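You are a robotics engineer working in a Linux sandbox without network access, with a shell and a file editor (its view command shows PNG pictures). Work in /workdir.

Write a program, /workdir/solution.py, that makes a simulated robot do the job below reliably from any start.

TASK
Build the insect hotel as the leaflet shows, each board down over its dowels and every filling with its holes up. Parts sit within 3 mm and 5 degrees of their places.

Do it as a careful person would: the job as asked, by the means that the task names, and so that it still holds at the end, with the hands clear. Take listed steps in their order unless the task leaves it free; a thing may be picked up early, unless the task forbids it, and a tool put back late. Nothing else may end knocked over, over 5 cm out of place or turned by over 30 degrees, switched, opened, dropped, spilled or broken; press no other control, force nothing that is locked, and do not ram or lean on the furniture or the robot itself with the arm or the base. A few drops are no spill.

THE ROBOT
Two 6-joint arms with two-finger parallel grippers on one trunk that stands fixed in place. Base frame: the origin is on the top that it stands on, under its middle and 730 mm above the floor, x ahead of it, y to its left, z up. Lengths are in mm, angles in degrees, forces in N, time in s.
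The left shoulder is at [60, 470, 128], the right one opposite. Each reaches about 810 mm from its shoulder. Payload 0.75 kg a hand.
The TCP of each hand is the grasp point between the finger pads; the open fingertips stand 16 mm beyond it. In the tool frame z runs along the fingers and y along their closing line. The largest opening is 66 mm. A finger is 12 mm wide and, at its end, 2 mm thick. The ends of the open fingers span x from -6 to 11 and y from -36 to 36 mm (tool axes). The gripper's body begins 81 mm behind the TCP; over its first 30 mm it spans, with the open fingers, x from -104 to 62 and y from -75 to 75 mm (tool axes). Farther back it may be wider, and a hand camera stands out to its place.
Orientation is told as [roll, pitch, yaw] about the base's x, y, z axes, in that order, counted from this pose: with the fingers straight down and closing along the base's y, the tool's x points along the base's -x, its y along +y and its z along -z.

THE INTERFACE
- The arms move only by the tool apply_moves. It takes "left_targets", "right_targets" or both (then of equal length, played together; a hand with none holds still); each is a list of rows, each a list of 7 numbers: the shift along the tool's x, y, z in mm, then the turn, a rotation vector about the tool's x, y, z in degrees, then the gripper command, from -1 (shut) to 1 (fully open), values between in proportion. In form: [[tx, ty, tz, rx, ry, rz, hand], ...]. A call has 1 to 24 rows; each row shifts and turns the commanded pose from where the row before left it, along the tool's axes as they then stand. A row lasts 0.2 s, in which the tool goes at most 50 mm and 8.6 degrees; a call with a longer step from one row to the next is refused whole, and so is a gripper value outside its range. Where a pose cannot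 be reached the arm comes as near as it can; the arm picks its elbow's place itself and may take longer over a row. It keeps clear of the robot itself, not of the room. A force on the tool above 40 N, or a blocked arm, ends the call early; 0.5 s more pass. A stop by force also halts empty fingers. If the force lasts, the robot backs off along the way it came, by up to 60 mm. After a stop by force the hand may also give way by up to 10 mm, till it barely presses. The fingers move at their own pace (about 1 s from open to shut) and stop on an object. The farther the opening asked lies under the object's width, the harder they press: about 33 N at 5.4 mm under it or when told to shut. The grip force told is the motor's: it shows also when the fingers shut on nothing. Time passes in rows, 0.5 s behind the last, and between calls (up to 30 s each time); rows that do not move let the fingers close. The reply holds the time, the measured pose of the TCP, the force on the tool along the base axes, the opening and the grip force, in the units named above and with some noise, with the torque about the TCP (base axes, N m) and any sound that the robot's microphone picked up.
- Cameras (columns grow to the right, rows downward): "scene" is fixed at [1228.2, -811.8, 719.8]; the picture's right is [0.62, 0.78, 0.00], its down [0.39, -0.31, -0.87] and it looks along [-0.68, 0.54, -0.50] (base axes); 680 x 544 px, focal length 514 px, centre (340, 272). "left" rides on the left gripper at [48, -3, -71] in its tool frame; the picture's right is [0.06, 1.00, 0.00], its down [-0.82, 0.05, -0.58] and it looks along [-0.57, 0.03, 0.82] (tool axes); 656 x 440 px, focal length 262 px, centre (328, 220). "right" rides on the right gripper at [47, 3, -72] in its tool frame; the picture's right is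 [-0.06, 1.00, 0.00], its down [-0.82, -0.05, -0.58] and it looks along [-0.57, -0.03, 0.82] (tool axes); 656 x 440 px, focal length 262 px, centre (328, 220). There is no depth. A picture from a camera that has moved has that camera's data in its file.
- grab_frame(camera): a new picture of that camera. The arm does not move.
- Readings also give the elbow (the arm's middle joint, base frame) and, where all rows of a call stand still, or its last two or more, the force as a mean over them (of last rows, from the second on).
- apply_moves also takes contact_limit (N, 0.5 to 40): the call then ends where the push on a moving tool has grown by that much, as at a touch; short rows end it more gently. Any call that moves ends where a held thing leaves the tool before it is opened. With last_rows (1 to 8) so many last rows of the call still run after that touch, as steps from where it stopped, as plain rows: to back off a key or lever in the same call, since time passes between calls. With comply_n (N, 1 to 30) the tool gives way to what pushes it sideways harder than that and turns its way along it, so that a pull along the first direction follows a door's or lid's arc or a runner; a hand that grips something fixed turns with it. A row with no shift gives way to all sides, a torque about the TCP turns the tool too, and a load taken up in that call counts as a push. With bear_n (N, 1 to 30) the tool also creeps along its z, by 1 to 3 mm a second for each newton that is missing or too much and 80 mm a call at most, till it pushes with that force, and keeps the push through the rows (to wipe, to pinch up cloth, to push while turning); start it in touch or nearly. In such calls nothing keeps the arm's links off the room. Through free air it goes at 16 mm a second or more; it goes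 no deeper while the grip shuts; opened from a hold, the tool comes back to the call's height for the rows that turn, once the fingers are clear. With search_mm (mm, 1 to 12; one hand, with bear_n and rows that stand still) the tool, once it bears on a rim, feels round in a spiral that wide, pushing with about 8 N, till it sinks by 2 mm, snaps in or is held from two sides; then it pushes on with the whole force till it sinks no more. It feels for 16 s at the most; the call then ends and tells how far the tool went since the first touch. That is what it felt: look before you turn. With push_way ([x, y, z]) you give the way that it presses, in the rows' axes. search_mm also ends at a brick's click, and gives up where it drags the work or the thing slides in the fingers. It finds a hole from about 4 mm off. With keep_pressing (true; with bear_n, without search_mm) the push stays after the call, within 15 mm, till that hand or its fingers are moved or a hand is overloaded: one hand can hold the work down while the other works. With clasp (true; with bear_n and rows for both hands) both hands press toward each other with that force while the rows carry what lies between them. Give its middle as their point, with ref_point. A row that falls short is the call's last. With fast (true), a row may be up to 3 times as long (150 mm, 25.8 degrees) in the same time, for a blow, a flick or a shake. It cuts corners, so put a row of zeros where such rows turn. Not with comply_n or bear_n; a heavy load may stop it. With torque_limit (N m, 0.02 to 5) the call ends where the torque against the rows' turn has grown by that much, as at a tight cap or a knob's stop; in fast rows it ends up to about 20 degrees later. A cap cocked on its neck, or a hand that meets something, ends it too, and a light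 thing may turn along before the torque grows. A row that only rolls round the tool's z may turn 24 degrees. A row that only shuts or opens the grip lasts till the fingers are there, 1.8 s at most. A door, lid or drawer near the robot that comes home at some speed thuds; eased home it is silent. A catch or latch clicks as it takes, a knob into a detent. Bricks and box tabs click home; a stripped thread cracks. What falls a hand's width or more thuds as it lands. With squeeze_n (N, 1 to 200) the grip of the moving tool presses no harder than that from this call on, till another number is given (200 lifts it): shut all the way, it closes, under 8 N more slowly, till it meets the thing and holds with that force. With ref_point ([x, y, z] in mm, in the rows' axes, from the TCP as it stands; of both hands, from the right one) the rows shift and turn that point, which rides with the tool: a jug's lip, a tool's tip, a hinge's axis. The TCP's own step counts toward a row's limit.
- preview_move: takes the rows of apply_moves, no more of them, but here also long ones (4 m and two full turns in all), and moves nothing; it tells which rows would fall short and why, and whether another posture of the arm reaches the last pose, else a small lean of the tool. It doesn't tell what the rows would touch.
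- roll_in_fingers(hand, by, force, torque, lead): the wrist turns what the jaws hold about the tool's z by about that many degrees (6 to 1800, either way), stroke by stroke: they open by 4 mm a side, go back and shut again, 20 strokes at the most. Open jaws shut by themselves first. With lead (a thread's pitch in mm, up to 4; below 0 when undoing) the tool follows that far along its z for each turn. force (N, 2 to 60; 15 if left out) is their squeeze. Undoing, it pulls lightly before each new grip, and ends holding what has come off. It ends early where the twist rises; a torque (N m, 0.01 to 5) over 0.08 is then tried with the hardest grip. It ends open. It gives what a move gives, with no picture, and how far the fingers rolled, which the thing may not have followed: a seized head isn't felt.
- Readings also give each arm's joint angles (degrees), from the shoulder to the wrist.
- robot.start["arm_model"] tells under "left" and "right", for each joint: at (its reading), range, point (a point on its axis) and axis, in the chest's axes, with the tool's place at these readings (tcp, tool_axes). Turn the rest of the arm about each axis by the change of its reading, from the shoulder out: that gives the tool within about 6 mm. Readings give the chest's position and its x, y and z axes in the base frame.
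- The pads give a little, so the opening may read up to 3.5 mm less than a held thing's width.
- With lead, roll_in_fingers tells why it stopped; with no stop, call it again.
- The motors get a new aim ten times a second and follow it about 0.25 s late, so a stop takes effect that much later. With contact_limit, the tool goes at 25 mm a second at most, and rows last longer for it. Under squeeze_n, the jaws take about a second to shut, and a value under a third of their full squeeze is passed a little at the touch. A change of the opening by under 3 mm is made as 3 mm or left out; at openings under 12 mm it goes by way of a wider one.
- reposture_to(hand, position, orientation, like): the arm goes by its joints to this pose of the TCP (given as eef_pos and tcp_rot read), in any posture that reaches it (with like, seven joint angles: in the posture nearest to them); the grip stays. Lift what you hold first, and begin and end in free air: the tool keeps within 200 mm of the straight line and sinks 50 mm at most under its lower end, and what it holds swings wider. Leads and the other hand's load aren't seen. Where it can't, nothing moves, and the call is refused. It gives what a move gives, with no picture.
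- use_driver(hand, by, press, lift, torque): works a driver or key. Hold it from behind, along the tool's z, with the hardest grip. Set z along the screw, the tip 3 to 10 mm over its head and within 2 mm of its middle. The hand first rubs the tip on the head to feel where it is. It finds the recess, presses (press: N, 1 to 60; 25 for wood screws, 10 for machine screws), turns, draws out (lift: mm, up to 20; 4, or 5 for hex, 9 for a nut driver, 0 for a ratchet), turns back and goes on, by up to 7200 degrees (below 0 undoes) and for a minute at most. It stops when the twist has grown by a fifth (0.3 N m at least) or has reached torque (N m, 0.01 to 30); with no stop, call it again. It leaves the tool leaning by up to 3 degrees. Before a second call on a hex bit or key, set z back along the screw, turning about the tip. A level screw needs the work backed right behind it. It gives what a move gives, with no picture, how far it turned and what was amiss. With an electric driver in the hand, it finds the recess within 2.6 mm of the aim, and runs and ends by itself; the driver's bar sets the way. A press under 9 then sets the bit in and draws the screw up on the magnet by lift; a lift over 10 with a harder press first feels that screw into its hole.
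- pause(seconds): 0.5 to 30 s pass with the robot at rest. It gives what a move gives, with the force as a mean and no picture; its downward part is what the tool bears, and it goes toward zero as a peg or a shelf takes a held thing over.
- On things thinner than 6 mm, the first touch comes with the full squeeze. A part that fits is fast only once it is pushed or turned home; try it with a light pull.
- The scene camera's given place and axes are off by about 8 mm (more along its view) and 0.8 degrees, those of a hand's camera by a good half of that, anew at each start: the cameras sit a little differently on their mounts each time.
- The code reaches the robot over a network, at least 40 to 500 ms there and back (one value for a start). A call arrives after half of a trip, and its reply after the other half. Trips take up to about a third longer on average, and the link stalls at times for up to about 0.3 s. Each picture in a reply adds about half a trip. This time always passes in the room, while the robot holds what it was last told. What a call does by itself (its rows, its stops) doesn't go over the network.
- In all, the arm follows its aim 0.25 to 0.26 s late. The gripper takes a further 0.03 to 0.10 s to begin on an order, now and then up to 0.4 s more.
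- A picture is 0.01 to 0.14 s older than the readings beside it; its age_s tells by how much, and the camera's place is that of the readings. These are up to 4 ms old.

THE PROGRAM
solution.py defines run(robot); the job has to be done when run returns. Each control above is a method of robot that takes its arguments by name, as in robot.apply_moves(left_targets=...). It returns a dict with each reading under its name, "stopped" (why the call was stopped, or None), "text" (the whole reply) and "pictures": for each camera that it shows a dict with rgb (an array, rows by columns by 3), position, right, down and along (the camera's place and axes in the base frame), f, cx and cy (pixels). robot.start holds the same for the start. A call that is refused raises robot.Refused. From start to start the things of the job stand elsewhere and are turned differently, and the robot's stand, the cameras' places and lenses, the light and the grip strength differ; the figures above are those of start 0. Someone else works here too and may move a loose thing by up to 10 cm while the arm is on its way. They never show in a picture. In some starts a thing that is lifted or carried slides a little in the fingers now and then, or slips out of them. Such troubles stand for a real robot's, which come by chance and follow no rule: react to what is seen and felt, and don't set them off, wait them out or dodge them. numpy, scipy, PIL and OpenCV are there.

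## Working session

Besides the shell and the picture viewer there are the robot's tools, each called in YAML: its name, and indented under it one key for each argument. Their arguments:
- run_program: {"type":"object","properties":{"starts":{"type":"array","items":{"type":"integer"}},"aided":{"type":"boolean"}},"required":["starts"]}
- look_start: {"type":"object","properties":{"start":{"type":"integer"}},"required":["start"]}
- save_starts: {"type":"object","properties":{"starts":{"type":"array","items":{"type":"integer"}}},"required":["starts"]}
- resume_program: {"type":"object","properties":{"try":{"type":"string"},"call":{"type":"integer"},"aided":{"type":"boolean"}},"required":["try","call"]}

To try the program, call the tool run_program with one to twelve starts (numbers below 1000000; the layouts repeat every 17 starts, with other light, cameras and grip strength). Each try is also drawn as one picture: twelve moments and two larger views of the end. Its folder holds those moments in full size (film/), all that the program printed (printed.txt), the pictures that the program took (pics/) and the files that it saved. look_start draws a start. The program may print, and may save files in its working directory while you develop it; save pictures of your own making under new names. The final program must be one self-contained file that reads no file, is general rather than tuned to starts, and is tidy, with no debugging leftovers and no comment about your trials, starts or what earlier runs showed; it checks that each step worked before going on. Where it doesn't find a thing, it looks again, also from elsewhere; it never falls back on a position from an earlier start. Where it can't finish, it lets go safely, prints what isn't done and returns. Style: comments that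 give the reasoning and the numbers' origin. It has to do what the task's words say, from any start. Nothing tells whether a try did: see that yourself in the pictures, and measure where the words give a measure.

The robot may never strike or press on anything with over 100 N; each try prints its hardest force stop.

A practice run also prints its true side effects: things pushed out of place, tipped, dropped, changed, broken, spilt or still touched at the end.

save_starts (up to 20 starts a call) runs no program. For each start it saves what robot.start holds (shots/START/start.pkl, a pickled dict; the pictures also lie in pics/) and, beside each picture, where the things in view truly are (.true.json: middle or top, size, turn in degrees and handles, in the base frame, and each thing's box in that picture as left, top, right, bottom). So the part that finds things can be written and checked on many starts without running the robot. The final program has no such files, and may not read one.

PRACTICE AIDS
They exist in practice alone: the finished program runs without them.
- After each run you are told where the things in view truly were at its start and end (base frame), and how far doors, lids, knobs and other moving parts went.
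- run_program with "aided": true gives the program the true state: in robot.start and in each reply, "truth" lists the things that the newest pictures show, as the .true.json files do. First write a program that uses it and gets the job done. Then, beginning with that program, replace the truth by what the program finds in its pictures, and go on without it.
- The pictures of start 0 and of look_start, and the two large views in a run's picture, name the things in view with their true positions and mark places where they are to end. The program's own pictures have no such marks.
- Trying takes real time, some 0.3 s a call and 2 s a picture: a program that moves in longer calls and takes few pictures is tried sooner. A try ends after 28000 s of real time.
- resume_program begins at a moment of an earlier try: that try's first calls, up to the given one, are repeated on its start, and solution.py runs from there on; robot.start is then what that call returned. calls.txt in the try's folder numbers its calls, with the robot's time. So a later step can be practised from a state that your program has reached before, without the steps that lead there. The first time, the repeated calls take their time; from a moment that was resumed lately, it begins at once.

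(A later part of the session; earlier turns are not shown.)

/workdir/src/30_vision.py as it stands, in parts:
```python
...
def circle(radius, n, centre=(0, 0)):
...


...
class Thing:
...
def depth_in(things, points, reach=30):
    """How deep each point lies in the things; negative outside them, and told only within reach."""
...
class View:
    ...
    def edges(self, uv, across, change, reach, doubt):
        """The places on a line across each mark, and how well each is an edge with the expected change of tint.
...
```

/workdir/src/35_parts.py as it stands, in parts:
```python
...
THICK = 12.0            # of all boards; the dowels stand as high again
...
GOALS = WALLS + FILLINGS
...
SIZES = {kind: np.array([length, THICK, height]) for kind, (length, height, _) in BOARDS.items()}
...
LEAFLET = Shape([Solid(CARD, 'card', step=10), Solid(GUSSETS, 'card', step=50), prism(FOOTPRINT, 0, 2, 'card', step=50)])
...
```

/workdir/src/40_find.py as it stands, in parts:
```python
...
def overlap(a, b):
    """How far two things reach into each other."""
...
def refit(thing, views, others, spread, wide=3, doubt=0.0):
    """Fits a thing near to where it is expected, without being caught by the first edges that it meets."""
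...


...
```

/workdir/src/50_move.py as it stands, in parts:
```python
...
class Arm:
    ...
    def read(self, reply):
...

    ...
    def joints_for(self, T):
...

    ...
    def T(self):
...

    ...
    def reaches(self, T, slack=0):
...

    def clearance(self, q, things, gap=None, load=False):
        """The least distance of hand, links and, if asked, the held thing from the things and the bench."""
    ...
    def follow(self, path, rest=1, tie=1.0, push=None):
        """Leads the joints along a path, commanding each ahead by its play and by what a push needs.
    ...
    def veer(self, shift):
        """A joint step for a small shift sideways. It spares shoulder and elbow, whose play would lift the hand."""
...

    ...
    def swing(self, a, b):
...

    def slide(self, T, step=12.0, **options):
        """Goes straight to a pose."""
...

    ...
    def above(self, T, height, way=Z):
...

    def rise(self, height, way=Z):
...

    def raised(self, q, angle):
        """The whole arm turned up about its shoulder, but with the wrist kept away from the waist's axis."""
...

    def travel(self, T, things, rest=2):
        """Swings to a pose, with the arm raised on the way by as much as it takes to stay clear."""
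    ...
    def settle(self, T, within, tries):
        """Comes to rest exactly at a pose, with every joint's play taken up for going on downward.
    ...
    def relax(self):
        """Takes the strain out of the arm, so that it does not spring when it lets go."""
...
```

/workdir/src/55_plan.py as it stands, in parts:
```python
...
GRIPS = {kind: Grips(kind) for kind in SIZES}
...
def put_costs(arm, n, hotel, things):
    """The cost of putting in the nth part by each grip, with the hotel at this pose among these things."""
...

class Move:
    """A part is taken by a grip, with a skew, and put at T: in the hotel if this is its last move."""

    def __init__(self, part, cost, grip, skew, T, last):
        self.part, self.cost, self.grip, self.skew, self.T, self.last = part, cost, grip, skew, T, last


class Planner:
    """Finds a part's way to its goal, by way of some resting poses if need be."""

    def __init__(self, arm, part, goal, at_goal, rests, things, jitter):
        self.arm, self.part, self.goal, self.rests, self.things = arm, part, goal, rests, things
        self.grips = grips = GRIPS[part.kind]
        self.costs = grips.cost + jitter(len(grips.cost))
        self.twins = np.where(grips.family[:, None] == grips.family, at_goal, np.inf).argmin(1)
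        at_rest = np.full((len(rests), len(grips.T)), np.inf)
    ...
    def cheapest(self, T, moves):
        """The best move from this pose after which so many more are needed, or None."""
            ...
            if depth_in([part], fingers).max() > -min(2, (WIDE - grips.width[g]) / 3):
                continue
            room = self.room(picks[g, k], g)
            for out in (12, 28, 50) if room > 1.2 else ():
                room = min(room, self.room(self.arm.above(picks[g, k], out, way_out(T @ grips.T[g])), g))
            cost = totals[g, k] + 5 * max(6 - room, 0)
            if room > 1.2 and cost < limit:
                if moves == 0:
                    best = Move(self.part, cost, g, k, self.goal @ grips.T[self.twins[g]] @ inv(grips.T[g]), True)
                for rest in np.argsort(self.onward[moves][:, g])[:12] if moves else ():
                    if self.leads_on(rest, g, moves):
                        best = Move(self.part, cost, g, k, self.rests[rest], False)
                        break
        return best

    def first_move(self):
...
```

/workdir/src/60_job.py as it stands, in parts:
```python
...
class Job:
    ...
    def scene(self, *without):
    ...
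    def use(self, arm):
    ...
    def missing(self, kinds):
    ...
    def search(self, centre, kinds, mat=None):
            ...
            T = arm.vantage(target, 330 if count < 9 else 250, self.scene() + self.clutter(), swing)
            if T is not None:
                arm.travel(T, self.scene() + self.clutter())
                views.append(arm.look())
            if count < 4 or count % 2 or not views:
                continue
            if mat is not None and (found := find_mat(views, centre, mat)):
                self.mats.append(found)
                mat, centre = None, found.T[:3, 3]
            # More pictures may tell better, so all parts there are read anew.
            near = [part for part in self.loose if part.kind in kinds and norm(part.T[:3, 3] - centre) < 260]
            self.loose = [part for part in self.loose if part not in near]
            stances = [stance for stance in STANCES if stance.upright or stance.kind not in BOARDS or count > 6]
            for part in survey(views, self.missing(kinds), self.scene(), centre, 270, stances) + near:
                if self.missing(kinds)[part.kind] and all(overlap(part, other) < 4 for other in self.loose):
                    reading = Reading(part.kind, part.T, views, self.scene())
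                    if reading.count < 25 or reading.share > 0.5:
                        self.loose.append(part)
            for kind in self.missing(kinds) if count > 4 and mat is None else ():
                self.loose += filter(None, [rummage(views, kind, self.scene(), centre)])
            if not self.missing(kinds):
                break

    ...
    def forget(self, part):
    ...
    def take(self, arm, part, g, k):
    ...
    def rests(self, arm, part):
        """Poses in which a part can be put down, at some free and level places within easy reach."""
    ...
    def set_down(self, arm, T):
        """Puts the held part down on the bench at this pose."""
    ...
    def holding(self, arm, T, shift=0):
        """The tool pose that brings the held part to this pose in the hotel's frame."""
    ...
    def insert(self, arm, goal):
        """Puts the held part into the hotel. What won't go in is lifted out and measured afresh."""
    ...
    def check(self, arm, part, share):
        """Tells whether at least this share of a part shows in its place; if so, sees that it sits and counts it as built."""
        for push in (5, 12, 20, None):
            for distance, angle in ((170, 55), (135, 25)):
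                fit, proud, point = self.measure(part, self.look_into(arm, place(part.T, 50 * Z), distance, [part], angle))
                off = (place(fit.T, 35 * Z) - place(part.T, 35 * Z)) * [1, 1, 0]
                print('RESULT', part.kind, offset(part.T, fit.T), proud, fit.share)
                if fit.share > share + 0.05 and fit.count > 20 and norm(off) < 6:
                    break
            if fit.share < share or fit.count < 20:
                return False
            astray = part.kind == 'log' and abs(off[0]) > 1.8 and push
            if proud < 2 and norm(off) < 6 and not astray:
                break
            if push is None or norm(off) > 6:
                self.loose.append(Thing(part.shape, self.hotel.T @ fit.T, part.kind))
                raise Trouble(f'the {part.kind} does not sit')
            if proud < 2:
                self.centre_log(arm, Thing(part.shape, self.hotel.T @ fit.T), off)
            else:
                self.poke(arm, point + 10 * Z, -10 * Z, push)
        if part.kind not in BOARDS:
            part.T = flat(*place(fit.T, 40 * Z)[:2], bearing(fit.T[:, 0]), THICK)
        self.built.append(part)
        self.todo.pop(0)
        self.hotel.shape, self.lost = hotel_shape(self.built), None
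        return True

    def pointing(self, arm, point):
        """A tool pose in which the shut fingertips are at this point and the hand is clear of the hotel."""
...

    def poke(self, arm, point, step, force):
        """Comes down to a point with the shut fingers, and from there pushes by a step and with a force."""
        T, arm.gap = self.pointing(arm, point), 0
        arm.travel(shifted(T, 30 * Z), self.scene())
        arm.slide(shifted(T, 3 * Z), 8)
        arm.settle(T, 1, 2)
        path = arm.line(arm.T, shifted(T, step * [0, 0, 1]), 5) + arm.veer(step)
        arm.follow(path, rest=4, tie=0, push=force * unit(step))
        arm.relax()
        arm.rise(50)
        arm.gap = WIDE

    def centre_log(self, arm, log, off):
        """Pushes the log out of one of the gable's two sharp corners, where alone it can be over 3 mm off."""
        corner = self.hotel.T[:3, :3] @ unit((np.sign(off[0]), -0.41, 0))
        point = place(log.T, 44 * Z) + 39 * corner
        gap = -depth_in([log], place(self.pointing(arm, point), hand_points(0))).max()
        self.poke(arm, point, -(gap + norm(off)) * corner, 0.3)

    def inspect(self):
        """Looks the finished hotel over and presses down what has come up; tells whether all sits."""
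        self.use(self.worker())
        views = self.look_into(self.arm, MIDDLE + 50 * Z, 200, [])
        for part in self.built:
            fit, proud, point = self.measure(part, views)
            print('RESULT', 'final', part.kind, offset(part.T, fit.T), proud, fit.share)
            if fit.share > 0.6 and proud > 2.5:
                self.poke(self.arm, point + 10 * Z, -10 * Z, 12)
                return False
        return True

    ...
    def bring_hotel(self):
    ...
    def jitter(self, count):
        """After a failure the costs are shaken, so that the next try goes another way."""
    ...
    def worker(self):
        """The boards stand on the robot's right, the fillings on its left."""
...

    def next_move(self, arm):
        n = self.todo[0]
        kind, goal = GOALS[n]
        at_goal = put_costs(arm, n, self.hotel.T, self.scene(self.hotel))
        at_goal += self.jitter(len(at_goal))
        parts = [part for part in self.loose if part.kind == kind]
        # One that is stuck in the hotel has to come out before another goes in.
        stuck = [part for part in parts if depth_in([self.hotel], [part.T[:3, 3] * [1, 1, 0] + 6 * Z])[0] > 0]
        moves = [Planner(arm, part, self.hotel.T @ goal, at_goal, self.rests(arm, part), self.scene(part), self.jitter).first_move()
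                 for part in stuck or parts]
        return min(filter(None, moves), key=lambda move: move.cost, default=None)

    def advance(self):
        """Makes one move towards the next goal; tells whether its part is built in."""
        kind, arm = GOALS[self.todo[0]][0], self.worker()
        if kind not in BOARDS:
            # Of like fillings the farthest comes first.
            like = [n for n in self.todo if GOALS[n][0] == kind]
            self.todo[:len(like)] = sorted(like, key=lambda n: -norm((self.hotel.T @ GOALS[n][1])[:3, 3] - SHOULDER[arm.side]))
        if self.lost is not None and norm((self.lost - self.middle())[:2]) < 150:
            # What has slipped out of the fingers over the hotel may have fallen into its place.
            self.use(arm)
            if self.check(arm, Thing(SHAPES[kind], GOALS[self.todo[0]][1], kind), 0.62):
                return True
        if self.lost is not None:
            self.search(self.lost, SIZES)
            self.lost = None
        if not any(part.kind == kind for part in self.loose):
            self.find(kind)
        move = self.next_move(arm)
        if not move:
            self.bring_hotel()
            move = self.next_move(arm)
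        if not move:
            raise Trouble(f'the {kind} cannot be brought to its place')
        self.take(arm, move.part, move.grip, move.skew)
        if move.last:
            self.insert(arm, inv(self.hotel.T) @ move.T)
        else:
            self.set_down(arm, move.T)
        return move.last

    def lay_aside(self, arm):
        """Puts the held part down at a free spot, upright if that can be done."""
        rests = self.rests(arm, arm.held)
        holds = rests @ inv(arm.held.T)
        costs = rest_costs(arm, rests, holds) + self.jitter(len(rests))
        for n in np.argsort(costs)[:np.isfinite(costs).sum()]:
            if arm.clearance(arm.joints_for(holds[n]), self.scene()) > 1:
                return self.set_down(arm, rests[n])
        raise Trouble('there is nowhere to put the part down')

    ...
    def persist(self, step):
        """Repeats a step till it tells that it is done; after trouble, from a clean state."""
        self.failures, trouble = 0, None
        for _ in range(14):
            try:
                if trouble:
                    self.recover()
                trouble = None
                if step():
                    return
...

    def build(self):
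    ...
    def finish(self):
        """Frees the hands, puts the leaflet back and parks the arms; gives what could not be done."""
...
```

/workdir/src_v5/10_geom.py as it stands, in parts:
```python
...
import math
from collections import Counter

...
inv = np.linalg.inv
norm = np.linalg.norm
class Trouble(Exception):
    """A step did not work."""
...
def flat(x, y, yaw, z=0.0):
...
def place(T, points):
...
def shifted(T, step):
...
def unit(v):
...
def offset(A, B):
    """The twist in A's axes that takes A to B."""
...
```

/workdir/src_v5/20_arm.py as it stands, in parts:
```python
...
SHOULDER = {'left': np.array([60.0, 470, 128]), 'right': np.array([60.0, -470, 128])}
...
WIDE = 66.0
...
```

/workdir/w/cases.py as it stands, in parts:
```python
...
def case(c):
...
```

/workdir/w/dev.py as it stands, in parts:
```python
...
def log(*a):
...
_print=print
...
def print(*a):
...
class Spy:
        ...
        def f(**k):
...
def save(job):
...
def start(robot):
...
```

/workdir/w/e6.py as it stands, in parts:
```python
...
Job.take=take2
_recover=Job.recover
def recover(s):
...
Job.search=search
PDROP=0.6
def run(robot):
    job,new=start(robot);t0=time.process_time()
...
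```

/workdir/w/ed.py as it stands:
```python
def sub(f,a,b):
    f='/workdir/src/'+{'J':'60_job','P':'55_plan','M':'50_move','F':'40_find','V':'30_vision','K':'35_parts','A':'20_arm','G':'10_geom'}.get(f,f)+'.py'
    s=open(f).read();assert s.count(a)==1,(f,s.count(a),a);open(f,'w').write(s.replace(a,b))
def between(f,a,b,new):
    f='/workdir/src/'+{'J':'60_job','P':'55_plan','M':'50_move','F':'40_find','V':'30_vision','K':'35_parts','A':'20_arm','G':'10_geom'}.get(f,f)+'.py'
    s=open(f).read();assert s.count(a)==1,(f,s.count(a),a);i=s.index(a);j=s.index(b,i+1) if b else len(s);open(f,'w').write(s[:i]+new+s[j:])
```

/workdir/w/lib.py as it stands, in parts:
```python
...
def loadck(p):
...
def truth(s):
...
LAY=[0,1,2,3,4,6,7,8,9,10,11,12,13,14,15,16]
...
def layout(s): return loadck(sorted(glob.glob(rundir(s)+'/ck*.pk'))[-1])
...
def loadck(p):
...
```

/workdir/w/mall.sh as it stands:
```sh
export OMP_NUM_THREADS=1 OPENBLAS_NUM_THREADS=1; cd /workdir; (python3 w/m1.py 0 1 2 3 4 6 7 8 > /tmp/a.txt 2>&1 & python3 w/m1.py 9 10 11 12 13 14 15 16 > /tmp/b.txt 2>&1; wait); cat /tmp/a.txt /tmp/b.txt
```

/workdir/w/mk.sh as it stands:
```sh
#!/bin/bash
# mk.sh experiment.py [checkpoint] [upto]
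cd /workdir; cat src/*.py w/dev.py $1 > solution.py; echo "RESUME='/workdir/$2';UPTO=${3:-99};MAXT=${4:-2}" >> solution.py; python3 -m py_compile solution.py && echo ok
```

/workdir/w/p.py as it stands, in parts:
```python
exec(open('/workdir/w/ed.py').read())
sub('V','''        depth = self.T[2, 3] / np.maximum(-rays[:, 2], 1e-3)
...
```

```bash
cd /workdir; cat > /tmp/e.py <<'EOF'
exec(open('/workdir/w/ed.py').read())
between('P',"class Move:","class Planner:",'''# An arm takes a part by a grip, with a skew, and puts it at T: in the hotel if this is its last move.
Move = namedtuple('Move', 'arm part cost grip skew T last')


''')
sub('G',"from collections import Counter","from collections import Counter, namedtuple")
sub('P',"best = Move(self.part, cost, g, k, self.goal","best = Move(self.arm, self.part, cost, g, k, self.goal")
sub('P',"best = Move(self.part, cost, g, k, self.rests","best = Move(self.arm, self.part, cost, g, k, self.rests")
between('J',"    def poke(self","    def centre_log",'''    def poke(self, arm, point, step, push, aside=np.zeros(3)):
        """Comes down to a point with the shut fingers and goes on by a step, or a little aside, pushing with a force."""
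        T, arm.gap = self.pointing(arm, point), 0
        arm.travel(shifted(T, 30 * Z), self.scene())
        arm.slide(shifted(T, 3 * Z), 8)
        arm.settle(T, 1, 2)
        arm.follow(arm.line(arm.T, shifted(T, step), 5) + arm.veer(aside), rest=4, tie=0, push=push)
        arm.relax()
        arm.rise(50)
        arm.gap = WIDE

''')
sub('J',"self.poke(arm, point, -(gap + norm(off)) * corner, 0.3)","self.poke(arm, point, 0 * Z, -0.3 * corner, -(gap + norm(off)) * corner)")
sub('J',"self.poke(arm, point + 10 * Z, -10 * Z, push)","self.poke(arm, point + 10 * Z, -10 * Z, -push * Z)")
sub('J',"self.poke(self.arm, point + 10 * Z, -10 * Z, 12)","self.poke(self.arm, point + 10 * Z, -10 * Z, -12 * Z)")
between('J',"    def next_move(self, arm):","    def advance(",'''    def planner(self, arm, part, goal, at_goal, *without):
        return Planner(arm, part, goal, at_goal, self.rests(arm, part), self.scene(part, *without), self.jitter)

    def next_move(self, arm):
        """The best move towards the next goal, or None if something else has been done to help it."""
        n = self.todo[0]
        kind, goal = GOALS[n]
        at_goal = put_costs(arm, n, self.hotel.T, self.scene(self.hotel))
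        if np.isinf(at_goal).all():
            self.bring_hotel()
            return None
        parts = [part for part in self.loose if part.kind == kind]
        # One that is stuck in the hotel has to come out before another goes in.
        parts = [part for part in parts if self.on_hotel(part)] or parts
        at_goal += self.jitter(len(at_goal))
        moves = list(filter(None, (self.planner(arm, part, self.hotel.T @ goal, at_goal).first_move() for part in parts)))
        return min(moves, key=lambda move: move.cost) if moves else self.make_way(parts[self.failures % len(parts)])

    def on_hotel(self, part):
        return depth_in([self.hotel], place(part.T, part.shape.edges[:, 0]) * [1, 1, 0] + THICK / 2 * Z).max() > 3

    def move_aside(self, part, *without):
        """A move by either arm that puts a part down somewhere else, as if these things were not there; or None."""
        anyhow = np.zeros(len(GRIPS[part.kind].T))
        arms = sorted((self.left, self.right), key=lambda arm: arm is not self.worker())
        return next(filter(None, (self.planner(arm, part, np.eye(4), anyhow, *without).cheapest(part.T, 1) for arm in arms)), None)

    def make_way(self, part):
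        """For a part that is hard to get at, a move of it or of a neighbour that hinders. Failing that, it is stirred."""
        move = self.move_aside(part)
        near = sorted(self.loose, key=lambda other: norm(other.T[:3, 3] - part.T[:3, 3]))[5:0:-1]
        if not move and self.move_aside(part, *near):
            for other in near:
                rest = [thing for thing in near if thing is not other]
                near = rest if self.move_aside(part, *rest) else near
            move = next(filter(None, map(self.move_aside, near)), None)
        return move or self.stir(part)

    def stir(self, part):
        """Draws a part some way towards free room and easy reach, with the shut fingertips on top of it."""
        centre = place(part.T, part.shape.solids[0].centre)
        arm = min(self.left, self.right, key=lambda arm: norm(centre - SHOULDER[arm.side]))
        others = [thing for thing in self.scene(part) if thing.kind != 'mat']
        steps = np.pad(circle(50, 16), ((0, 0), (0, 1)))
        costs = self.jitter(16) + 0.5 * abs(norm(centre + steps - SHOULDER[arm.side], axis=1) - 430)
        for share in (0.2, 0.6, 1):
            costs += [max(overlap(Thing(part.shape, shifted(part.T, share * step)), o) for o in others) for step in steps]
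        step, line = steps[costs.argmin()], centre + np.outer(range(80), Z)
        self.use(arm)
        self.poke(arm, line[depth_in([part], line) < 0][0], step - 2 * Z, unit(step) - 4 * Z)
        self.forget(part)

''')
between('J',"        move = self.next_move(arm)\n        if not move:\n            self.bring_hotel()","    def lay_aside",'''        move = self.next_move(arm)
        if not move:
            return False
        self.take(move.arm, move.part, move.grip, move.skew)
        if move.last:
            self.insert(arm, inv(self.hotel.T) @ move.T)
        else:
            self.set_down(move.arm, move.T)
        return move.last

''')
sub('J',"""        self.loose.append(part)
        arm.rise(70)
""","""        self.loose.append(part)
        arm.rise(80, unit(Z - arm.T[:3, 2]))
""")
sub('J',"for _ in range(14):","for _ in range(24):")
sub('J',"""                mat, centre = None, found.T[:3, 3]
""","""                mat, centre = None, found.T[:3, 3]
            for thing in self.mats:
                # The mats lie loose and may have been pushed.
                fit = refit(thing, views, self.scene(), (6, 6, 0.1, 0.01, 0.01, 2))
                if fit.share > 0.4 and fit.count > 100:
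                    thing.T = fit.T
""")
EOF
python3 /tmp/e.py; export OMP_NUM_THREADS=1 OPENBLAS_NUM_THREADS=1; bash w/mall.sh; cat > /tmp/t.py <<'EOF'
exec(open('/workdir/w/cases.py').read())
for c in ['17','20','24','25','9']:
    job,views,kind,true,centre=case(c)
    for m in job.mats:
        t0=time.time();f=refit(m,views[:4],job.scene(),(6,6,.1,.01,.01,2));print(c,offset(m.T,f.T),f.count,round(f.share,2),round(time.time()-t0,1))
EOF
python3 /tmp/t.py
```

```text
0 11 <Hl 8/8 t20 w32> si45 <Hr 9/25 t45 w12> <Hr 2/17 t30 w12> <Hl 16/16 t25 w56> si30 cr21 cr31/5 di20 di26 <Hl 14/14 t25 w12> ce20 lo6 sh21 <Hl 5/5 t40 w12> bl24 bl20 br25 br49/-10~ br45/21 re21 re20 re20 re20 lo19
1 7 <Hr 7/7 t15 w32> si20 si20 cr20 cr20/5 di20 di20 ce20 lo21 sh21 <Hr 8/8 t0 w12> bl24 bl20 br34 br34 re24 re21 re43 re20~ re20 lo33
2 6 si20 <Hl 12/12 t5 w12> si21 cr20 cr20 di21 di20 ce20 lo20 sh5 <Ll 31/31 t41 w3> bl21 bl43/-10~ bl20 br21 br36 re20 re30 re35 re44/5 lo25 <Ll 31/31 t41 w3>
3 7 <Hr 7/7 t5 w32> si20 si20 cr30 cr10/5 di20 di21 ce20 lo20 sh20 <Hr 7/7 t0 w12> bl44 bl20 br40 br40 re30 re30 re41 re41~ re20 lo29
4 7 si20 <Hl 11/13 t5 w12> <Hl 4/4 t20 w12> si20 cr21 cr21 di21 di21 ce21 lo21 sh5 <Ll 23/23 t52 w3> bl25 bl44 br21 br45/5 re20 re20 re20 re46 lo41 <Ll 24/24 t52 w3>
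6 7 si25 <Hr 9/14 t15 w12> <Hr 6/6 t45 w12> si30 cr20 cr25/15 di20 di30/5 ce20 lo20 <Hr 10/10 t35 w12> sh26/10 <Ll 3/3 t30 w3> <Hr 6/6 t35 w12> bl40 bl47/-15~ bl20 br25 br20 re40 re42 re49~ re35 (none) lo21 <Ll 3/3 t30 w3>
7 7 <Hr 7/7 t10 w32> si21 si20 cr20 cr20 di21 di21 ce20 lo6 sh21 <Ll 35/35 t41 w3> bl36 bl37 br26 br20 re40 re35 re30 re29 lo35 <Ll 35/35 t41 w3>
8 6 si20 <Hr 8/8 t45 w12> si31 cr21 cr20 di21 di21 ce21 lo21 sh20 <Ll 27/27 t41 w3> <Hr 4/4 t0 w12> bl31 bl20 br21 br41~ br20 re19 re19 re25 re41~ re20 lo20 <Ll 26/26 t41 w3>
9 8 <Hl 7/7 t40 w32> si20 si35 cr35 cr15/21 di31 di31/5 ce21 lo11 sh20/10 <Ll 4/4 t52 w3> <Hr 7/7 t10 w12> bl30 bl40 br29 br17 re20 re20 re19 re20/5~ re20 lo24 <Ll 4/4 t52 w3>
10 8 <Hr 9/9 t35 w32> si6 <Hr 3/10 t5 w12> <Hl 8/8 t40 w28> si35 cr21 cr15/21~ cr25 di20 di26/5 <Hr 10/13 t35 w12> ce21 lo20 <Hr 3/3 t45 w12> sh30/10 <Hr 8/8 t40 w12> bl45 bl25 br45 br56 re34 re30 re24 re43 lo39
11 7 <Hr 7/7 t10 w32> si20 si46 cr19 cr20 di21 di20 ce21 lo6 sh20 <Ll 29/29 t41 w3> <Hr 11/11 t15 w12> bl21 bl31 br26 br41 re25 re26 re20 re50/-5~ re20 lo20 <Ll 29/29 t41 w3>
12 7 si20 <Hr 5/15 t45 w12> <Hr 11/11 t30 w32> si30 cr20 cr20/15 di20 di35 ce20 lo20 <Hr 13/13 t45 w12> sh30/5 <Ll 3/3 t30 w3> <Hr 9/9 t45 w12> bl39 bl20 br35 br45/5 re25 re23 re46 re43 lo29 <Ll 3/3 t30 w3>
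13 7 <Hr 8/8 t15 w32> si20 si20 cr21 cr20 di21 di20 ce20 lo5 sh20 <Ll 31/31 t41 w3> bl36 bl30 br20 br45 re35 re34 re45 re41~ re25 lo20 <Ll 32/32 t41 w3>
14 9 <Hr 18/18 t50 w46> si20 si31 cr20 cr10/10 di20 di20 ce21 lo16 <Hr 11/11 t45 w12> sh30 <Hl 7/7 t30 w12> bl29 bl20 br39 br15/5 re31 re20 re24 re20 lo19
15 8 <Hr 16/16 t30 w56> si19 si20 cr20 cr15/5 di20 di20 ce20 lo15 <Hr 11/11 t35 w12> sh30 <Hl 9/9 t40 w12> bl20 bl19 br30 br40~ br25 re18 re21 re19 re47/-21 lo19
16 8 <Hr 4/4 t5 w32> si20 si30 cr30 cr20 di25 di21 ce20 lo15 sh20 <Hr 6/6 t10 w12> bl45 bl31/-5 br39 br33 re30 re29 re46/-21 re2~ re45 lo25
17 [ 0.75 -1.21  0.33 -0.    0.    0.27] 282 0.47 0.1
17 [ 0.98 -1.96 -0.01  0.   -0.   -0.07] 110 0.75 0.1
20 [ 0.53  0.38  0.1  -0.   -0.    0.21] 377 0.51 0.1
20 [ 2.52 -1.35 -0.    0.   -0.    0.22] 104 0.87 0.1
24 [-9.72  3.55  0.01  0.   -0.   -2.45] 165 0.59 0.1
24 [-2.13 -0.47  0.08  0.   -0.   -1.3 ] 324 0.71 0.1
25 [ 2.18  1.27  0.04 -0.   -0.   -0.45] 141 0.82 0.1
25 [ 0.83 -2.51  0.1   0.   -0.01  0.38] 307 0.6 0.1
9 [-2.2   0.41  0.28 -0.   -0.    0.01] 371 0.57 0.1
9 [ 0.58  1.34  0.04  0.   -0.    0.06] 204 0.65 0.1
```

```bash
cd /workdir; cat > /tmp/e.py <<'EOF'
exec(open('/workdir/w/ed.py').read())
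sub('J',"""        at_goal = put_costs(arm, n, self.hotel.T, self.scene(self.hotel))
        if np.isinf(at_goal).all():
            self.bring_hotel()
            return None
""","""        if self.failures % 4 == 3 or np.isinf(put_costs(arm, n, self.hotel.T, self.scene(self.hotel))).all():
            self.bring_hotel()
        at_goal = put_costs(arm, n, self.hotel.T, self.scene(self.hotel))
        if np.isinf(at_goal).all():
            raise Trouble(f'the place of the {kind} is out of reach')
""")
sub('J',"""        move = self.move_aside(part)
        near =""","""        self.failures += 1
        move = self.move_aside(part)
        near =""")
sub('J','"""The best move towards the next goal, or None if something else has been done to help it."""','"""The best move towards the next goal, or None if the part has only been stirred."""')
EOF
python3 /tmp/e.py
cat > w/e5.py <<'EOF'
_recover=Job.recover
def recover(s): save(s);_recover(s)
Job.recover=recover
_search=Job.search
def search(s,*a,**k):
    n=Spy.n;_search(s,*a,**k);log('SEARCHED',n,a[0],dict(s.missing(SIZES)));save(s)
    if 'truth' in Spy.last: log('TRUTH',[(t['name'][6:],t['centre'],t.get('tilt')) for t in Spy.last['truth'] if t.get('tilt',0)>5])
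    log('BELIEF',[(t.kind,place(t.T,SIZES[t.kind][2]/2*Z).round().tolist(),round(np.degrees(np.arccos(t.T[2,2])))) for t in s.loose if t.T[2,2]<.99])
Job.search=search
_set=Job.set_down
def set_down(s,arm,T): log('SETDOWN',T[:3,3],T[:3,2],'way',(T@inv(arm.held.T))[:3,2]);_set(s,arm,T);save(s)
Job.set_down=set_down
_stir=Job.stir
def stir(s,p): print('STIR',p.kind);_stir(s,p)
Job.stir=stir
def run(robot):
    job,new=start(robot);t0=time.process_time()
    try:
        if not new:
            job.leaflet.shape=LEAFLET
            if job.arm.held or job.arm.gap==0: job.recover()
        job.build()
    except Trouble as e: _print('FAILED',e)
    except Halt: _print('HALT',len(job.built));return
    if len(job.built)<18 and UPTO<99: return
    try: _print('END',len(job.built),job.finish(),'calls',Spy.n,'cpu',round(time.process_time()-t0))
    except Halt: _print('HALT in finish')
EOF
python3 - <<'EOF'
s=open('/workdir/w/e6.py').read()
open('/workdir/w/drop.py','w').write(s[:s.index('_recover=')]+'PDROP=0.6\n')
EOF
cat w/drop.py w/e5.py > w/e6.py
grep -h "STEP advance" runs/030_start20/log.txt | tail -1; w/mk.sh w/e5.py runs/030_start20/ck0109.pk 1 4; ls runs/030_start20/*.pk
```

```text
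[96 204s] STEP advance 1
ok
runs/030_start20/ck0035.pk
runs/030_start20/ck0043.pk
runs/030_start20/ck0052.pk
runs/030_start20/ck0071.pk
runs/030_start20/ck0087.pk
runs/030_start20/ck0096.pk
runs/030_start20/ck0109.pk
runs/030_start20/ck0130.pk
runs/030_start20/ck0133.pk
runs/030_start20/ck0136.pk
runs/030_start20/ck0139.pk
runs/030_start20/ck0142.pk
runs/030_start20/shots.pk
```

resume_program:
  try: "030_start20"
  call: 109
  aided: true

```text
start 20: the program ran to its end; ended at 235 s after 5 calls; force stops 0; side effects: none; picture: runs/031_start20/film.png
truly, at the start (base frame, mm): hotel back board middle [509.0, -101.0, 12.0], turned 96.0 degrees; hotel side board middle [574.0, -427.0, 37.0], turned 88.0 degrees; hotel side board middle [406.0, -421.0, 37.0], turned 88.0 degrees; hotel cross board middle [490.0, -424.0, 37.0], turned 88.0 degrees; hotel cross board middle [658.0, -429.0, 37.0], turned 88.0 degrees; hotel divider middle [596.0, -295.0, 37.0], turned 88.0 degrees; hotel divider middle [486.0, -292.0, 37.0], turned 88.0 degrees; hotel ceiling board middle [532.0, -425.0, 37.0], turned 88.0 degrees; long roof board middle [448.0, -423.0, 41.0], turned 88.0 degrees; short roof board middle [616.0, -428.0, 41.0], turned 88.0 degrees; drilled nest block middle [621.0, 166.0, 34.0], turned 113.0 degrees; drilled nest block middle [470.0, 309.0, 34.0], turned 149.0 degrees; clay nest brick middle [619.0, 324.0, 34.0], turned 30.0 degrees; clay nest brick middle [397.0, 231.0, 34.0], turned 98.0 degrees; reed bundle middle [686.0, 246.0, 13.0], turned 87.0 degrees; reed bundle middle [554.0, 76.0, 25.0], turned 149.0 degrees
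truly, at the end (base frame, mm): hotel back board middle [449.0, -122.0, 12.0], turned 96.0 degrees; hotel side board middle [507.0, -183.0, 40.0], turned 6.0 degrees; hotel side board middle [414.0, -341.0, 15.0], turned 37.0 degrees; hotel cross board middle [490.0, -424.0, 37.0], turned 88.0 degrees; hotel cross board middle [658.0, -429.0, 37.0], turned 88.0 degrees; hotel divider middle [596.0, -295.0, 37.0], turned 88.0 degrees; hotel divider middle [486.0, -290.0, 37.0], turned 94.0 degrees; hotel ceiling board middle [532.0, -425.0, 37.0], turned 88.0 degrees; long roof board middle [448.0, -423.0, 41.0], turned 88.0 degrees; short roof board middle [616.0, -428.0, 41.0], turned 88.0 degrees; drilled nest block middle [621.0, 166.0, 34.0], turned 113.0 degrees; drilled nest block middle [470.0, 309.0, 34.0], turned 149.0 degrees; clay nest brick middle [619.0, 324.0, 34.0], turned 30.0 degrees; clay nest brick middle [397.0, 231.0, 34.0], turned 98.0 degrees; reed bundle middle [686.0, 246.0, 13.0], turned 87.0 degrees; reed bundle middle [554.0, 76.0, 25.0], turned 149.0 degrees
FAILED UPTO
```

```bash
cd /workdir; w/mk.sh w/e5.py runs/030_start20/ck0109.pk 2 4
```

```text
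ok
```

resume_program:
  try: "030_start20"
  call: 109
  aided: true

```text
start 20: the program ran to its end; ended at 883 s after 365 calls; force stops 0; side effects: none; picture: runs/032_start20/film.png
truly, at the start (base frame, mm): hotel back board middle [509.0, -101.0, 12.0], turned 96.0 degrees; hotel side board middle [574.0, -427.0, 37.0], turned 88.0 degrees; hotel side board middle [406.0, -421.0, 37.0], turned 88.0 degrees; hotel cross board middle [490.0, -424.0, 37.0], turned 88.0 degrees; hotel cross board middle [658.0, -429.0, 37.0], turned 88.0 degrees; hotel divider middle [596.0, -295.0, 37.0], turned 88.0 degrees; hotel divider middle [486.0, -292.0, 37.0], turned 88.0 degrees; hotel ceiling board middle [532.0, -425.0, 37.0], turned 88.0 degrees; long roof board middle [448.0, -423.0, 41.0], turned 88.0 degrees; short roof board middle [616.0, -428.0, 41.0], turned 88.0 degrees; drilled nest block middle [621.0, 166.0, 34.0], turned 113.0 degrees; drilled nest block middle [470.0, 309.0, 34.0], turned 149.0 degrees; clay nest brick middle [619.0, 324.0, 34.0], turned 30.0 degrees; clay nest brick middle [397.0, 231.0, 34.0], turned 98.0 degrees; reed bundle middle [686.0, 246.0, 13.0], turned 87.0 degrees; reed bundle middle [554.0, 76.0, 25.0], turned 149.0 degrees
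truly, at the end (base frame, mm): hotel back board middle [450.0, -121.0, 12.0], turned 96.0 degrees; hotel side board middle [507.0, -182.0, 40.0], turned 6.0 degrees; hotel side board middle [494.0, -51.0, 40.0], turned 6.0 degrees; hotel cross board middle [490.0, -424.0, 37.0], turned 88.0 degrees; hotel cross board middle [658.0, -429.0, 37.0], turned 88.0 degrees; hotel divider middle [596.0, -295.0, 37.0], turned 88.0 degrees; hotel divider middle [486.0, -290.0, 37.0], turned 94.0 degrees; hotel ceiling board middle [532.0, -425.0, 37.0], turned 88.0 degrees; long roof board middle [449.0, -423.0, 41.0], turned 87.0 degrees; short roof board middle [616.0, -428.0, 41.0], turned 88.0 degrees; drilled nest block middle [621.0, 166.0, 34.0], turned 113.0 degrees; drilled nest block middle [470.0, 309.0, 34.0], turned 149.0 degrees; clay nest brick middle [619.0, 324.0, 34.0], turned 30.0 degrees; clay nest brick middle [397.0, 231.0, 34.0], turned 98.0 degrees; reed bundle middle [686.0, 246.0, 13.0], turned 87.0 degrees; reed bundle middle [554.0, 76.0, 25.0], turned 149.0 degrees
TROUBLE 1 the side does not go in
TROUBLE 1 the side has its holes elsewhere
TROUBLE 1 no clear way for the right arm
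FAILED UPTO
```

```bash
cd /workdir; grep -E "TAKE|SET|SEARCH|BELIEF|TRUTH|>>|grip|TEXT" runs/032_start20/log.txt | cut -c1-220
```

```text
[111 231s] r grip 10.0 9.9
[126 266s] SEARCHED 114 [ 456.  -314.3  181.5] {}
[126 266s] TRUTH [('side board', [414.0, -341.0, 15.0], 90), ('undle', [686.0, 246.0, 13.0], 90)]
[126 266s] BELIEF [('reeds', [679.0, 243.0, 14.0], 90), ('reeds', [287.0, 119.0, 18.0], 89), ('side', [405.0, -341.0, 15.0], 90)]
[126 266s] TAKE side [ 388.6 -318.8   15.2] [ 0.6 -0.8  0. ] grip 714 [ 0.8 -0.7 27.5] way [ 0.6  0.5 -0.6] skew 0 fam -1
[135 298s] r grip 0 53.9
[136 301s] SETDOWN [ 286.2 -336.2   65.7] [ 0.5 -0.9  0. ] way [-0.6 -0.3 -0.8]
[149 324s] r grip 63.9 64.0
[150 326s] TAKE side [ 286.2 -336.2   65. ] [ 0.5 -0.9  0. ] grip 240 [-39.   0.  40.] way [-0.4  0.7 -0.6] skew 0 fam 24
[158 342s] r grip 0 11.2
[371 685s] >> TROUBLE 1 the side does not go in
[372 686s] SETDOWN [675.  -5.   0.] [0. 0. 1.] way [ 0.4  0.7 -0.6]
[383 706s] r grip 21.2 21.3
[386 711s] TAKE side [675.   -5.    1.4] [0. 0. 1.] grip 244 [-50.7   0.   40. ] way [ 0.4  0.6 -0.7] skew 0 fam 28
[388 717s] >> TROUBLE 1 the side has its holes elsewhere
[391 723s] TAKE side [675.   -2.2  54.8] [ 0. -0. -1.] grip 282 [-24.2   0.   13.5] way [ 0.4  0.7 -0.5] skew 0 fam -1
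[400 741s] r grip 0 11.2
[401 744s] SETDOWN [ 325.8 -369.4   65.7] [-0.9  0.3  0. ] way [-0.5  0.2 -0.9]
[414 766s] r grip 21.2 21.1
[415 769s] TAKE side [ 325.8 -369.4   65.2] [-0.9  0.3  0. ] grip 225 [-31.7   0.   40. ] way [ 0.9 -0.3 -0.3] skew 0 fam 9
[424 788s] r grip 0 11.0
[425 791s] >> TROUBLE 1 no clear way for the right arm
[426 792s] SETDOWN [ 300. -360.    0.] [0. 0. 1.] way [ 0.3  0.  -1. ]
[439 816s] r grip 21.0 20.9
[442 822s] TAKE side [ 300. -360.   -1.] [0. 0. 1.] grip 225 [-31.7   0.   40. ] way [ 0.3  0.  -1. ] skew 0 fam 9
[452 844s] r grip 0 11.0
[469 871s] r grip 21.0 20.9
[474 883s] >> RESULT side [ 0.3 -0.2 -0.8 -0.   0.1 -0.3] -0.7746767895577023 0.9194139194139194
```

```bash
cd /workdir; sed -n '/^\[424/,/^\[427/p' runs/032_start20/log.txt | cut -c1-200; cat > /tmp/t.py <<'EOF'
exec(open('/workdir/w/lib.py').read())
job=loadck('/workdir/runs/032_start20/ck0425.pk');arm=job.right;print(arm.q,arm.T[:3,3])
n=job.todo[0];goal=GOALS[n][1]
for g in (goal,goal@flat(0,0,180)):
  hover=arm.above(job.holding(arm,g,64*Z),22);back = shifted(hover, -45 * unit(hover[:3, 0] * [-1, -1, 0]))
  a,b=arm.q,arm.joints_for(back);print(b,arm.reaches(back))
  for lift in (0,8,22,45,60):
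    stops = [a, b] if lift == 0 else [a, arm.raised(a, lift), arm.raised(b, lift), b]
    path = [q for u, v in zip(stops, stops[1:]) for q in arm.swing(u, v)]
    print(lift,[(t.kind,round(c)) for t in job.scene() if (c:=min(arm.clearance(q,[t],load=True) for q in path))<15])
EOF
python3 /tmp/t.py
```

```text
[424 788s] r grip 0 11.0
[425 791s] r rise 7 [ 271. -352.  193.] err [-2.  -0.9  4.2  0.9 -0.  -0.4] dq [  45 -109  -42   63   71  -38] F [ 0.6 -0.4 -5.2] op 11.0 
[425 791s] >> TROUBLE 1 no clear way for the right arm
[425 791s] CHECKPOINT 425
[426 792s] r rise 1 [ 271. -353.  194.] err [ 0.3 -0.6  0.1  0.1  0.1 -0. ] dq [-15 -22   4   2 -13 -20] F [ 0.5  0.8 -4.9] op 11.0 
[426 792s] SETDOWN [ 300. -360.    0.] [0. 0. 1.] way [ 0.3  0.  -1. ]
[428 800s] r travel 30 [ 268. -359.  123.] err [ 1.4  1.  -3.7  0.2  0.2 -0.5] dq [-13  75  22   9 -88  56] F [-2.5 -1.5 -3.5] op 11.0 
[429 800s] fit 0429_5 side [ 0.   0.2  0.6  0.4 -0.1 -0. ] 92 0.88
[430 803s] r slide 5 [ 266. -360.   72.] err [-0.9  0.1 -0.9 -1.  -0.   0.6] dq [  87   32   -1 -111   38   79] F [0.3 0.2 4. ] op 11.0 
[431 805s] r settle 4 [ 267. -362.   70.] err [ 0.  -2.4 -0.8 -0.1  0.2  0. ] dq [-62  -7  22  20  -8 -76] F [-0.3 -1.6  1.4] op 11.0 
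[432 807s] r settle 4 [ 267. -359.   70.] err [ 0.2  0.9 -1.4  0.1  0.2  0.2] dq [ -2  36   0  20 -33 -25] F [-1.4 -0.7  1.3] op 11.0 
[437 814s] r sink 32 False [  1.    0.8 -14.9   0.2  -0.6   0. ] F [-6.3 -2.5 21.8]
[439 816s] r grip 21.0 20.9
[440 818s] r rise 6 [ 256. -358.  140.] err [-1.4 -0.1  4.7  0.6 -0.4 -0.1] dq [   1 -110  -16   29   51   -8] F [ 0.7  0.6 -4.1] op 20.9 
[440 818s] CHECKPOINT 440
[441 822s] r travel 12 [ 442. -156.  213.] err [ 1.7  0.1 -7.8 -0.8  1.4  0.3] dq [ -22  168 -131   26  127  -47] F [-8.2 -6.8 -4.2] op 65.6 
[442 822s] TAKE side [ 300. -360.   -1.] [0. 0. 1.] grip 225 [-31.7   0.   40. ] way [ 0.3  0.  -1. ] skew 0 fam 9
[443 829s] r travel 12 [ 259. -360.  148.] err [ 1.7  0.1 -0.   0.9 -2.1 -0.4] dq [  41 -119  115 -102 -202  147] F [3.8 4.6 0.5] op 46.6 
[444 829s] fit 0444_6 side [ 2.2  1.8  0.6  0.  -0.5  0.1] 116 0.99
[445 831s] r travel 2 [ 265. -359.   87.] err [-3.7 -1.  -4.7 -0.9  1.  -0.1] dq [ 55  65  36 -29  42  70] F [-0.9  0.3  3.1] op 46.6 
[446 831s] fit 0446_7 side [-0.6 -0.4 -0.1 -0.2  0.  -0.1] 136 0.96
[447 834s] r settle 4 [ 270. -358.   78.] err [ 1.3  0.9 -1.   0.3  0.4 -0.2] dq [-41  55 -27  61 -22 -46] F [-1.7  0.4  2.1] op 46.6 
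[448 836s] r settle 4 [ 270. -359.   79.] err [ 1.5 -0.1 -0.5 -0.1  0.   0. ] dq [-24  36 -17  -1 -15 -25] F [-0.6  0.4  3.3] op 46.6 
[449 838s] r settle 4 [ 269. -360.   80.] err [ 0.8 -1.1  0.6 -0.1 -0.2  0. ] dq [-28 -12  -1 -11   0 -26] F [-0.2 -0.6  2.5] op 46.6 
[450 840s] r slide 3 [ 269. -356.   56.] err [ 0.4  2.2 -0.  -0.2 -0.2  0.2] dq [ 73  33 -21 -65   0  93] F [ 0.8 -1.   3.9] op 46.6 
[451 842s] r settle 4 [ 268. -358.   57.] err [-0.5  0.   0.4 -0.  -0.2  0.3] dq [ 12 -25  13 -10  -3 -12] F [ 1.1 -1.   3.1] op 46.6 
[452 844s] r grip 0 11.0
[453 846s] r rise 7 [ 265. -358.  151.] err [-2.2  0.6  4.9  0.9 -0.3  0.1] dq [  -4 -111  -20   69   54  -44] F [ 1.6 -0.5 -4.3] op 11.0 
[454 850s] r travel 10 [411. -61. 144.] err [ 3.2 -2.6 -9.8 -1.6  0.7 -0.5] dq [-30 156 -88 -36 108  -2] F [-6.2 -8.1 -2.7] op 11.0 
[455 850s] fit 0455_8 side [-0.5  0.   0.3  0.1 -0.1 -0.1] 91 0.92
[455 850s] fit 0455_9 hotel [-0.5 -0.8 -0.8 -0.3 -0.2 -0. ] 365 0.84
[455 850s] AIM foot [-4.1 43.3 76.8] up [ 1.6 -0.9] yaw -0.6 max 78.1
[456 852s] r slide 3 [452. -55. 143.] err [-1.3 -0.4 -1.9  0.2  0.6  0.2] dq [-13 -17  56  58 -20 -24] F [-6.7 -9.1 -3.2] op 11.0 
[457 854s] r slide 5 [457. -54.  82.] err [ 3.6  0.5 -2.2 -0.1 -0.4 -0.2] dq [-12  66 -70 -39 -11  16] F [1.4 1.3 2. ] op 11.0 
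[458 854s] fit 0458_0 side [ 0. -0. -0.  0.  0.  0.] 92 0.88
[458 854s] fit 0458_1 hotel [0.3 0.6 0.4 0.  0.  0.1] 203 0.84
[458 854s] AIM foot [-0.2 -5.  14.9] up [0.1 0.4] yaw -0.3 max 15.3
[459 856s] r settle 4 [452. -55.  79.] err [-0.5 -0.5 -3.6 -0.3  0.2  0.1] dq [  1  18  33  -2 -22  -7] F [-3.3 -4.   0.4] op 11.0 
[460 859s] r settle 4 [455. -52.  84.] err [ 2.1  2.5  1.6  0.3 -0.3  0.2] dq [  0  35 -87  -1   3 -19] F [-1.2 -0.4  2.3] op 11.0 
[461 861s] r settle 4 [451. -55.  81.] err [-1.5 -0.6 -1.9 -0.1  0.1 -0.2] dq [  9 -17  65  -5 -30  39] F [-2.3 -1.9 -0.3] op 11.0 
[462 863s] r settle 4 [452. -55.  84.] err [-0.3 -0.1  1.3 -0.1 -0.4  0.1] dq [ 14 -29  34 -38 -24  10] F [-2.5 -2.7  0.8] op 11.0 
[465 867s] r sink 12.0 True [  1.   -0.1 -11.8  -0.1  -0.    0. ] F [0.3 2.2 1.8]
[466 867s] fit 0466_2 side [-0.  0. -0.  0.  0.  0.] 91 0.91
[466 867s] fit 0466_3 hotel [ 0.1 -0.3 -0.1 -0.  -0.  -0. ] 176 0.84
[466 867s] AIM foot [-0.1 -1.   4.6] up [0.2 0.4] yaw 0.2 max 5.0
[467 869s] r insert 1 [454. -54.  68.] err [ 0.7  0.2  1.9  0.2  0.2 -0.1] dq [-14   4 -45  32  34 -17] F [-0.8  0.8  3. ] op 11.0 
[469 871s] r grip 21.0 20.9
[470 873s] r rise 4 [453. -52. 129.] err [-0.5  2.2  4.6  0.2  0.3  0. ] dq [   4   41 -166   45  126  -23] F [-0.2 -0.4 -3.1] op 20.9 
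[471 877s] r travel 15 [494. -98. 145.] err [ 0.1 -2.  -0.4  0.4  0.2  0.1] dq [-33 -41  91  50 -41 -58] F [-10.9  -6.3  -2.5] op 66.0 
[473 883s] r travel 18 [442. -41. 146.] err [ 0.6  1.9  0.3 -0.6 -0.9 -0.4] dq [  45   72 -116 -112   59   57] F [3.1 3.1 2.4] op 66.0 
[474 883s] fit 0474_4 hotel [ 0.6  0.6  0.5 -0.   0.2 -0.2] 257 0.91
[474 883s] fit 0474_5 hotel [-0.3 -1.6 -0.7 -0.  -0.4  0.1] 439 0.79
[474 883s] fit 0474_6 side [ 0.3 -0.2 -0.8 -0.   0.1 -0.3] 273 0.92
[474 883s] >> RESULT side [ 0.3 -0.2 -0.8 -0.   0.1 -0.3] -0.7746767895577023 0.9194139194139194
[474 883s] CHECKPOINT 474
[ 81.38 -21.12 149.17 -72.35  85.68 -53.08] [ 270.64 -352.06  193.12]
[  38.11   57.51   13.67    7.89  113.69 -147.78] False
0 [('leaflet', -27)]
8 [('leaflet', 1)]
22 [('leaflet', 1)]
45 [('leaflet', -1)]
60 [('leaflet', -1)]
[ 54.37  30.5   61.29 -12.31  75.67  46.61] True
0 [('leaflet', -29)]
8 [('leaflet', -1)]
22 [('leaflet', 0)]
45 [('leaflet', -1)]
60 [('leaflet', -1)]
```

```bash
cd /workdir; python3 - <<'EOF'
exec(open('/workdir/w/lib.py').read())
print([t for t in truth(1) if 'reed' in t['name']])
for s in LAY:
    job=layout(s);print(s,job.places[1].round(),[(t['centre'],t.get('turn'),t['tilt']) for t in truth(s) if 'reed' in t['name'] and t['tilt']>5],[(place(p.T,25*Z).round(),p.T[:3,2]) for p in job.loose if p.kind=='reeds' and p.T[2,2]<.7])
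EOF
grep -n "mat" src_v1/*.py src_v2/*.py | grep -i reed
```

```text
[{'name': 'reed bundle', 'centre': [352.0, 261.0, 13.0], 'size': [26.0, 26.0, 50.0], 'yaw': -83.0, 'tilt': 90, 'foot_top_z': [-5.0, 31.0], 'box': [499, 383, 531, 407]}, {'name': 'reed bundle', 'centre': [546.0, 160.0, 34.0], 'size': [26.0, 26.0, 50.0], 'yaw': -97.0, 'tilt': 0, 'foot_top_z': [9.0, 59.0], 'box': [385, 363, 401, 392]}]
0 [532. 311.   0.] [] []
1 [511. 215.   0.] [([352.0, 261.0, 13.0], None, 90)] [(array([346., 264.,  11.]), array([ 0.99,  0.15, -0.01])), (array([392., 385.,  13.]), array([-0.03,  1.  ,  0.03]))]
2 [572. 206.   0.] [] [(array([488., 341.,  14.]), array([-0.61,  0.79,  0.02]))]
3 [509. 205.   0.] [([686.0, 246.0, 13.0], None, 90)] [(array([679., 244.,  12.]), array([-1.  ,  0.06, -0.01])), (array([353., 353.,  13.]), array([-1.  , -0.  ,  0.08]))]
4 [601. 212.   0.] [] []
6 [570. 264.   0.] [([408.0, 360.0, 13.0], None, 90)] [(array([406., 263.,  12.]), array([0.99, 0.14, 0.01]))]
7 [581. 199.   0.] [] []
8 [587. 219.   0.] [([476.0, 97.0, 13.0], None, 90)] [(array([479., 105.,  13.]), array([ 0.76,  0.65, -0.02]))]
9 [576. 265.   0.] [] [(array([403., 302.,  12.]), array([ 1. ,  0.1, -0. ]))]
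10 [572. 254.   0.] [] []
11 [577. 219.   0.] [([730.0, 135.0, 13.0], None, 90)] [(array([728., 132.,  16.]), array([-0.73,  0.68,  0.  ]))]
12 [577. 269.   0.] [] [(array([400., 388.,  13.]), array([-1.  ,  0.04,  0.03]))]
13 [583. 208.   0.] [([693.0, 85.0, 13.0], None, 90)] [(array([538., 391.,  13.]), array([-0.7 ,  0.71,  0.01])), (array([687.,  93.,  13.]), array([-0.72,  0.7 , -0.02]))]
14 [529. 299.   0.] [] []
15 [506. 314.   0.] [([357.0, 470.0, 13.0], None, 90)] [(array([362., 466.,  12.]), array([-0.99,  0.16, -0.  ]))]
16 [507. 211.   0.] [([686.0, 148.0, 13.0], None, 90)] [(array([338., 253.,  12.]), array([-1.  ,  0.01,  0.01])), (array([671., 152.,  17.]), array([-1.  ,  0.07,  0.03]))]
```

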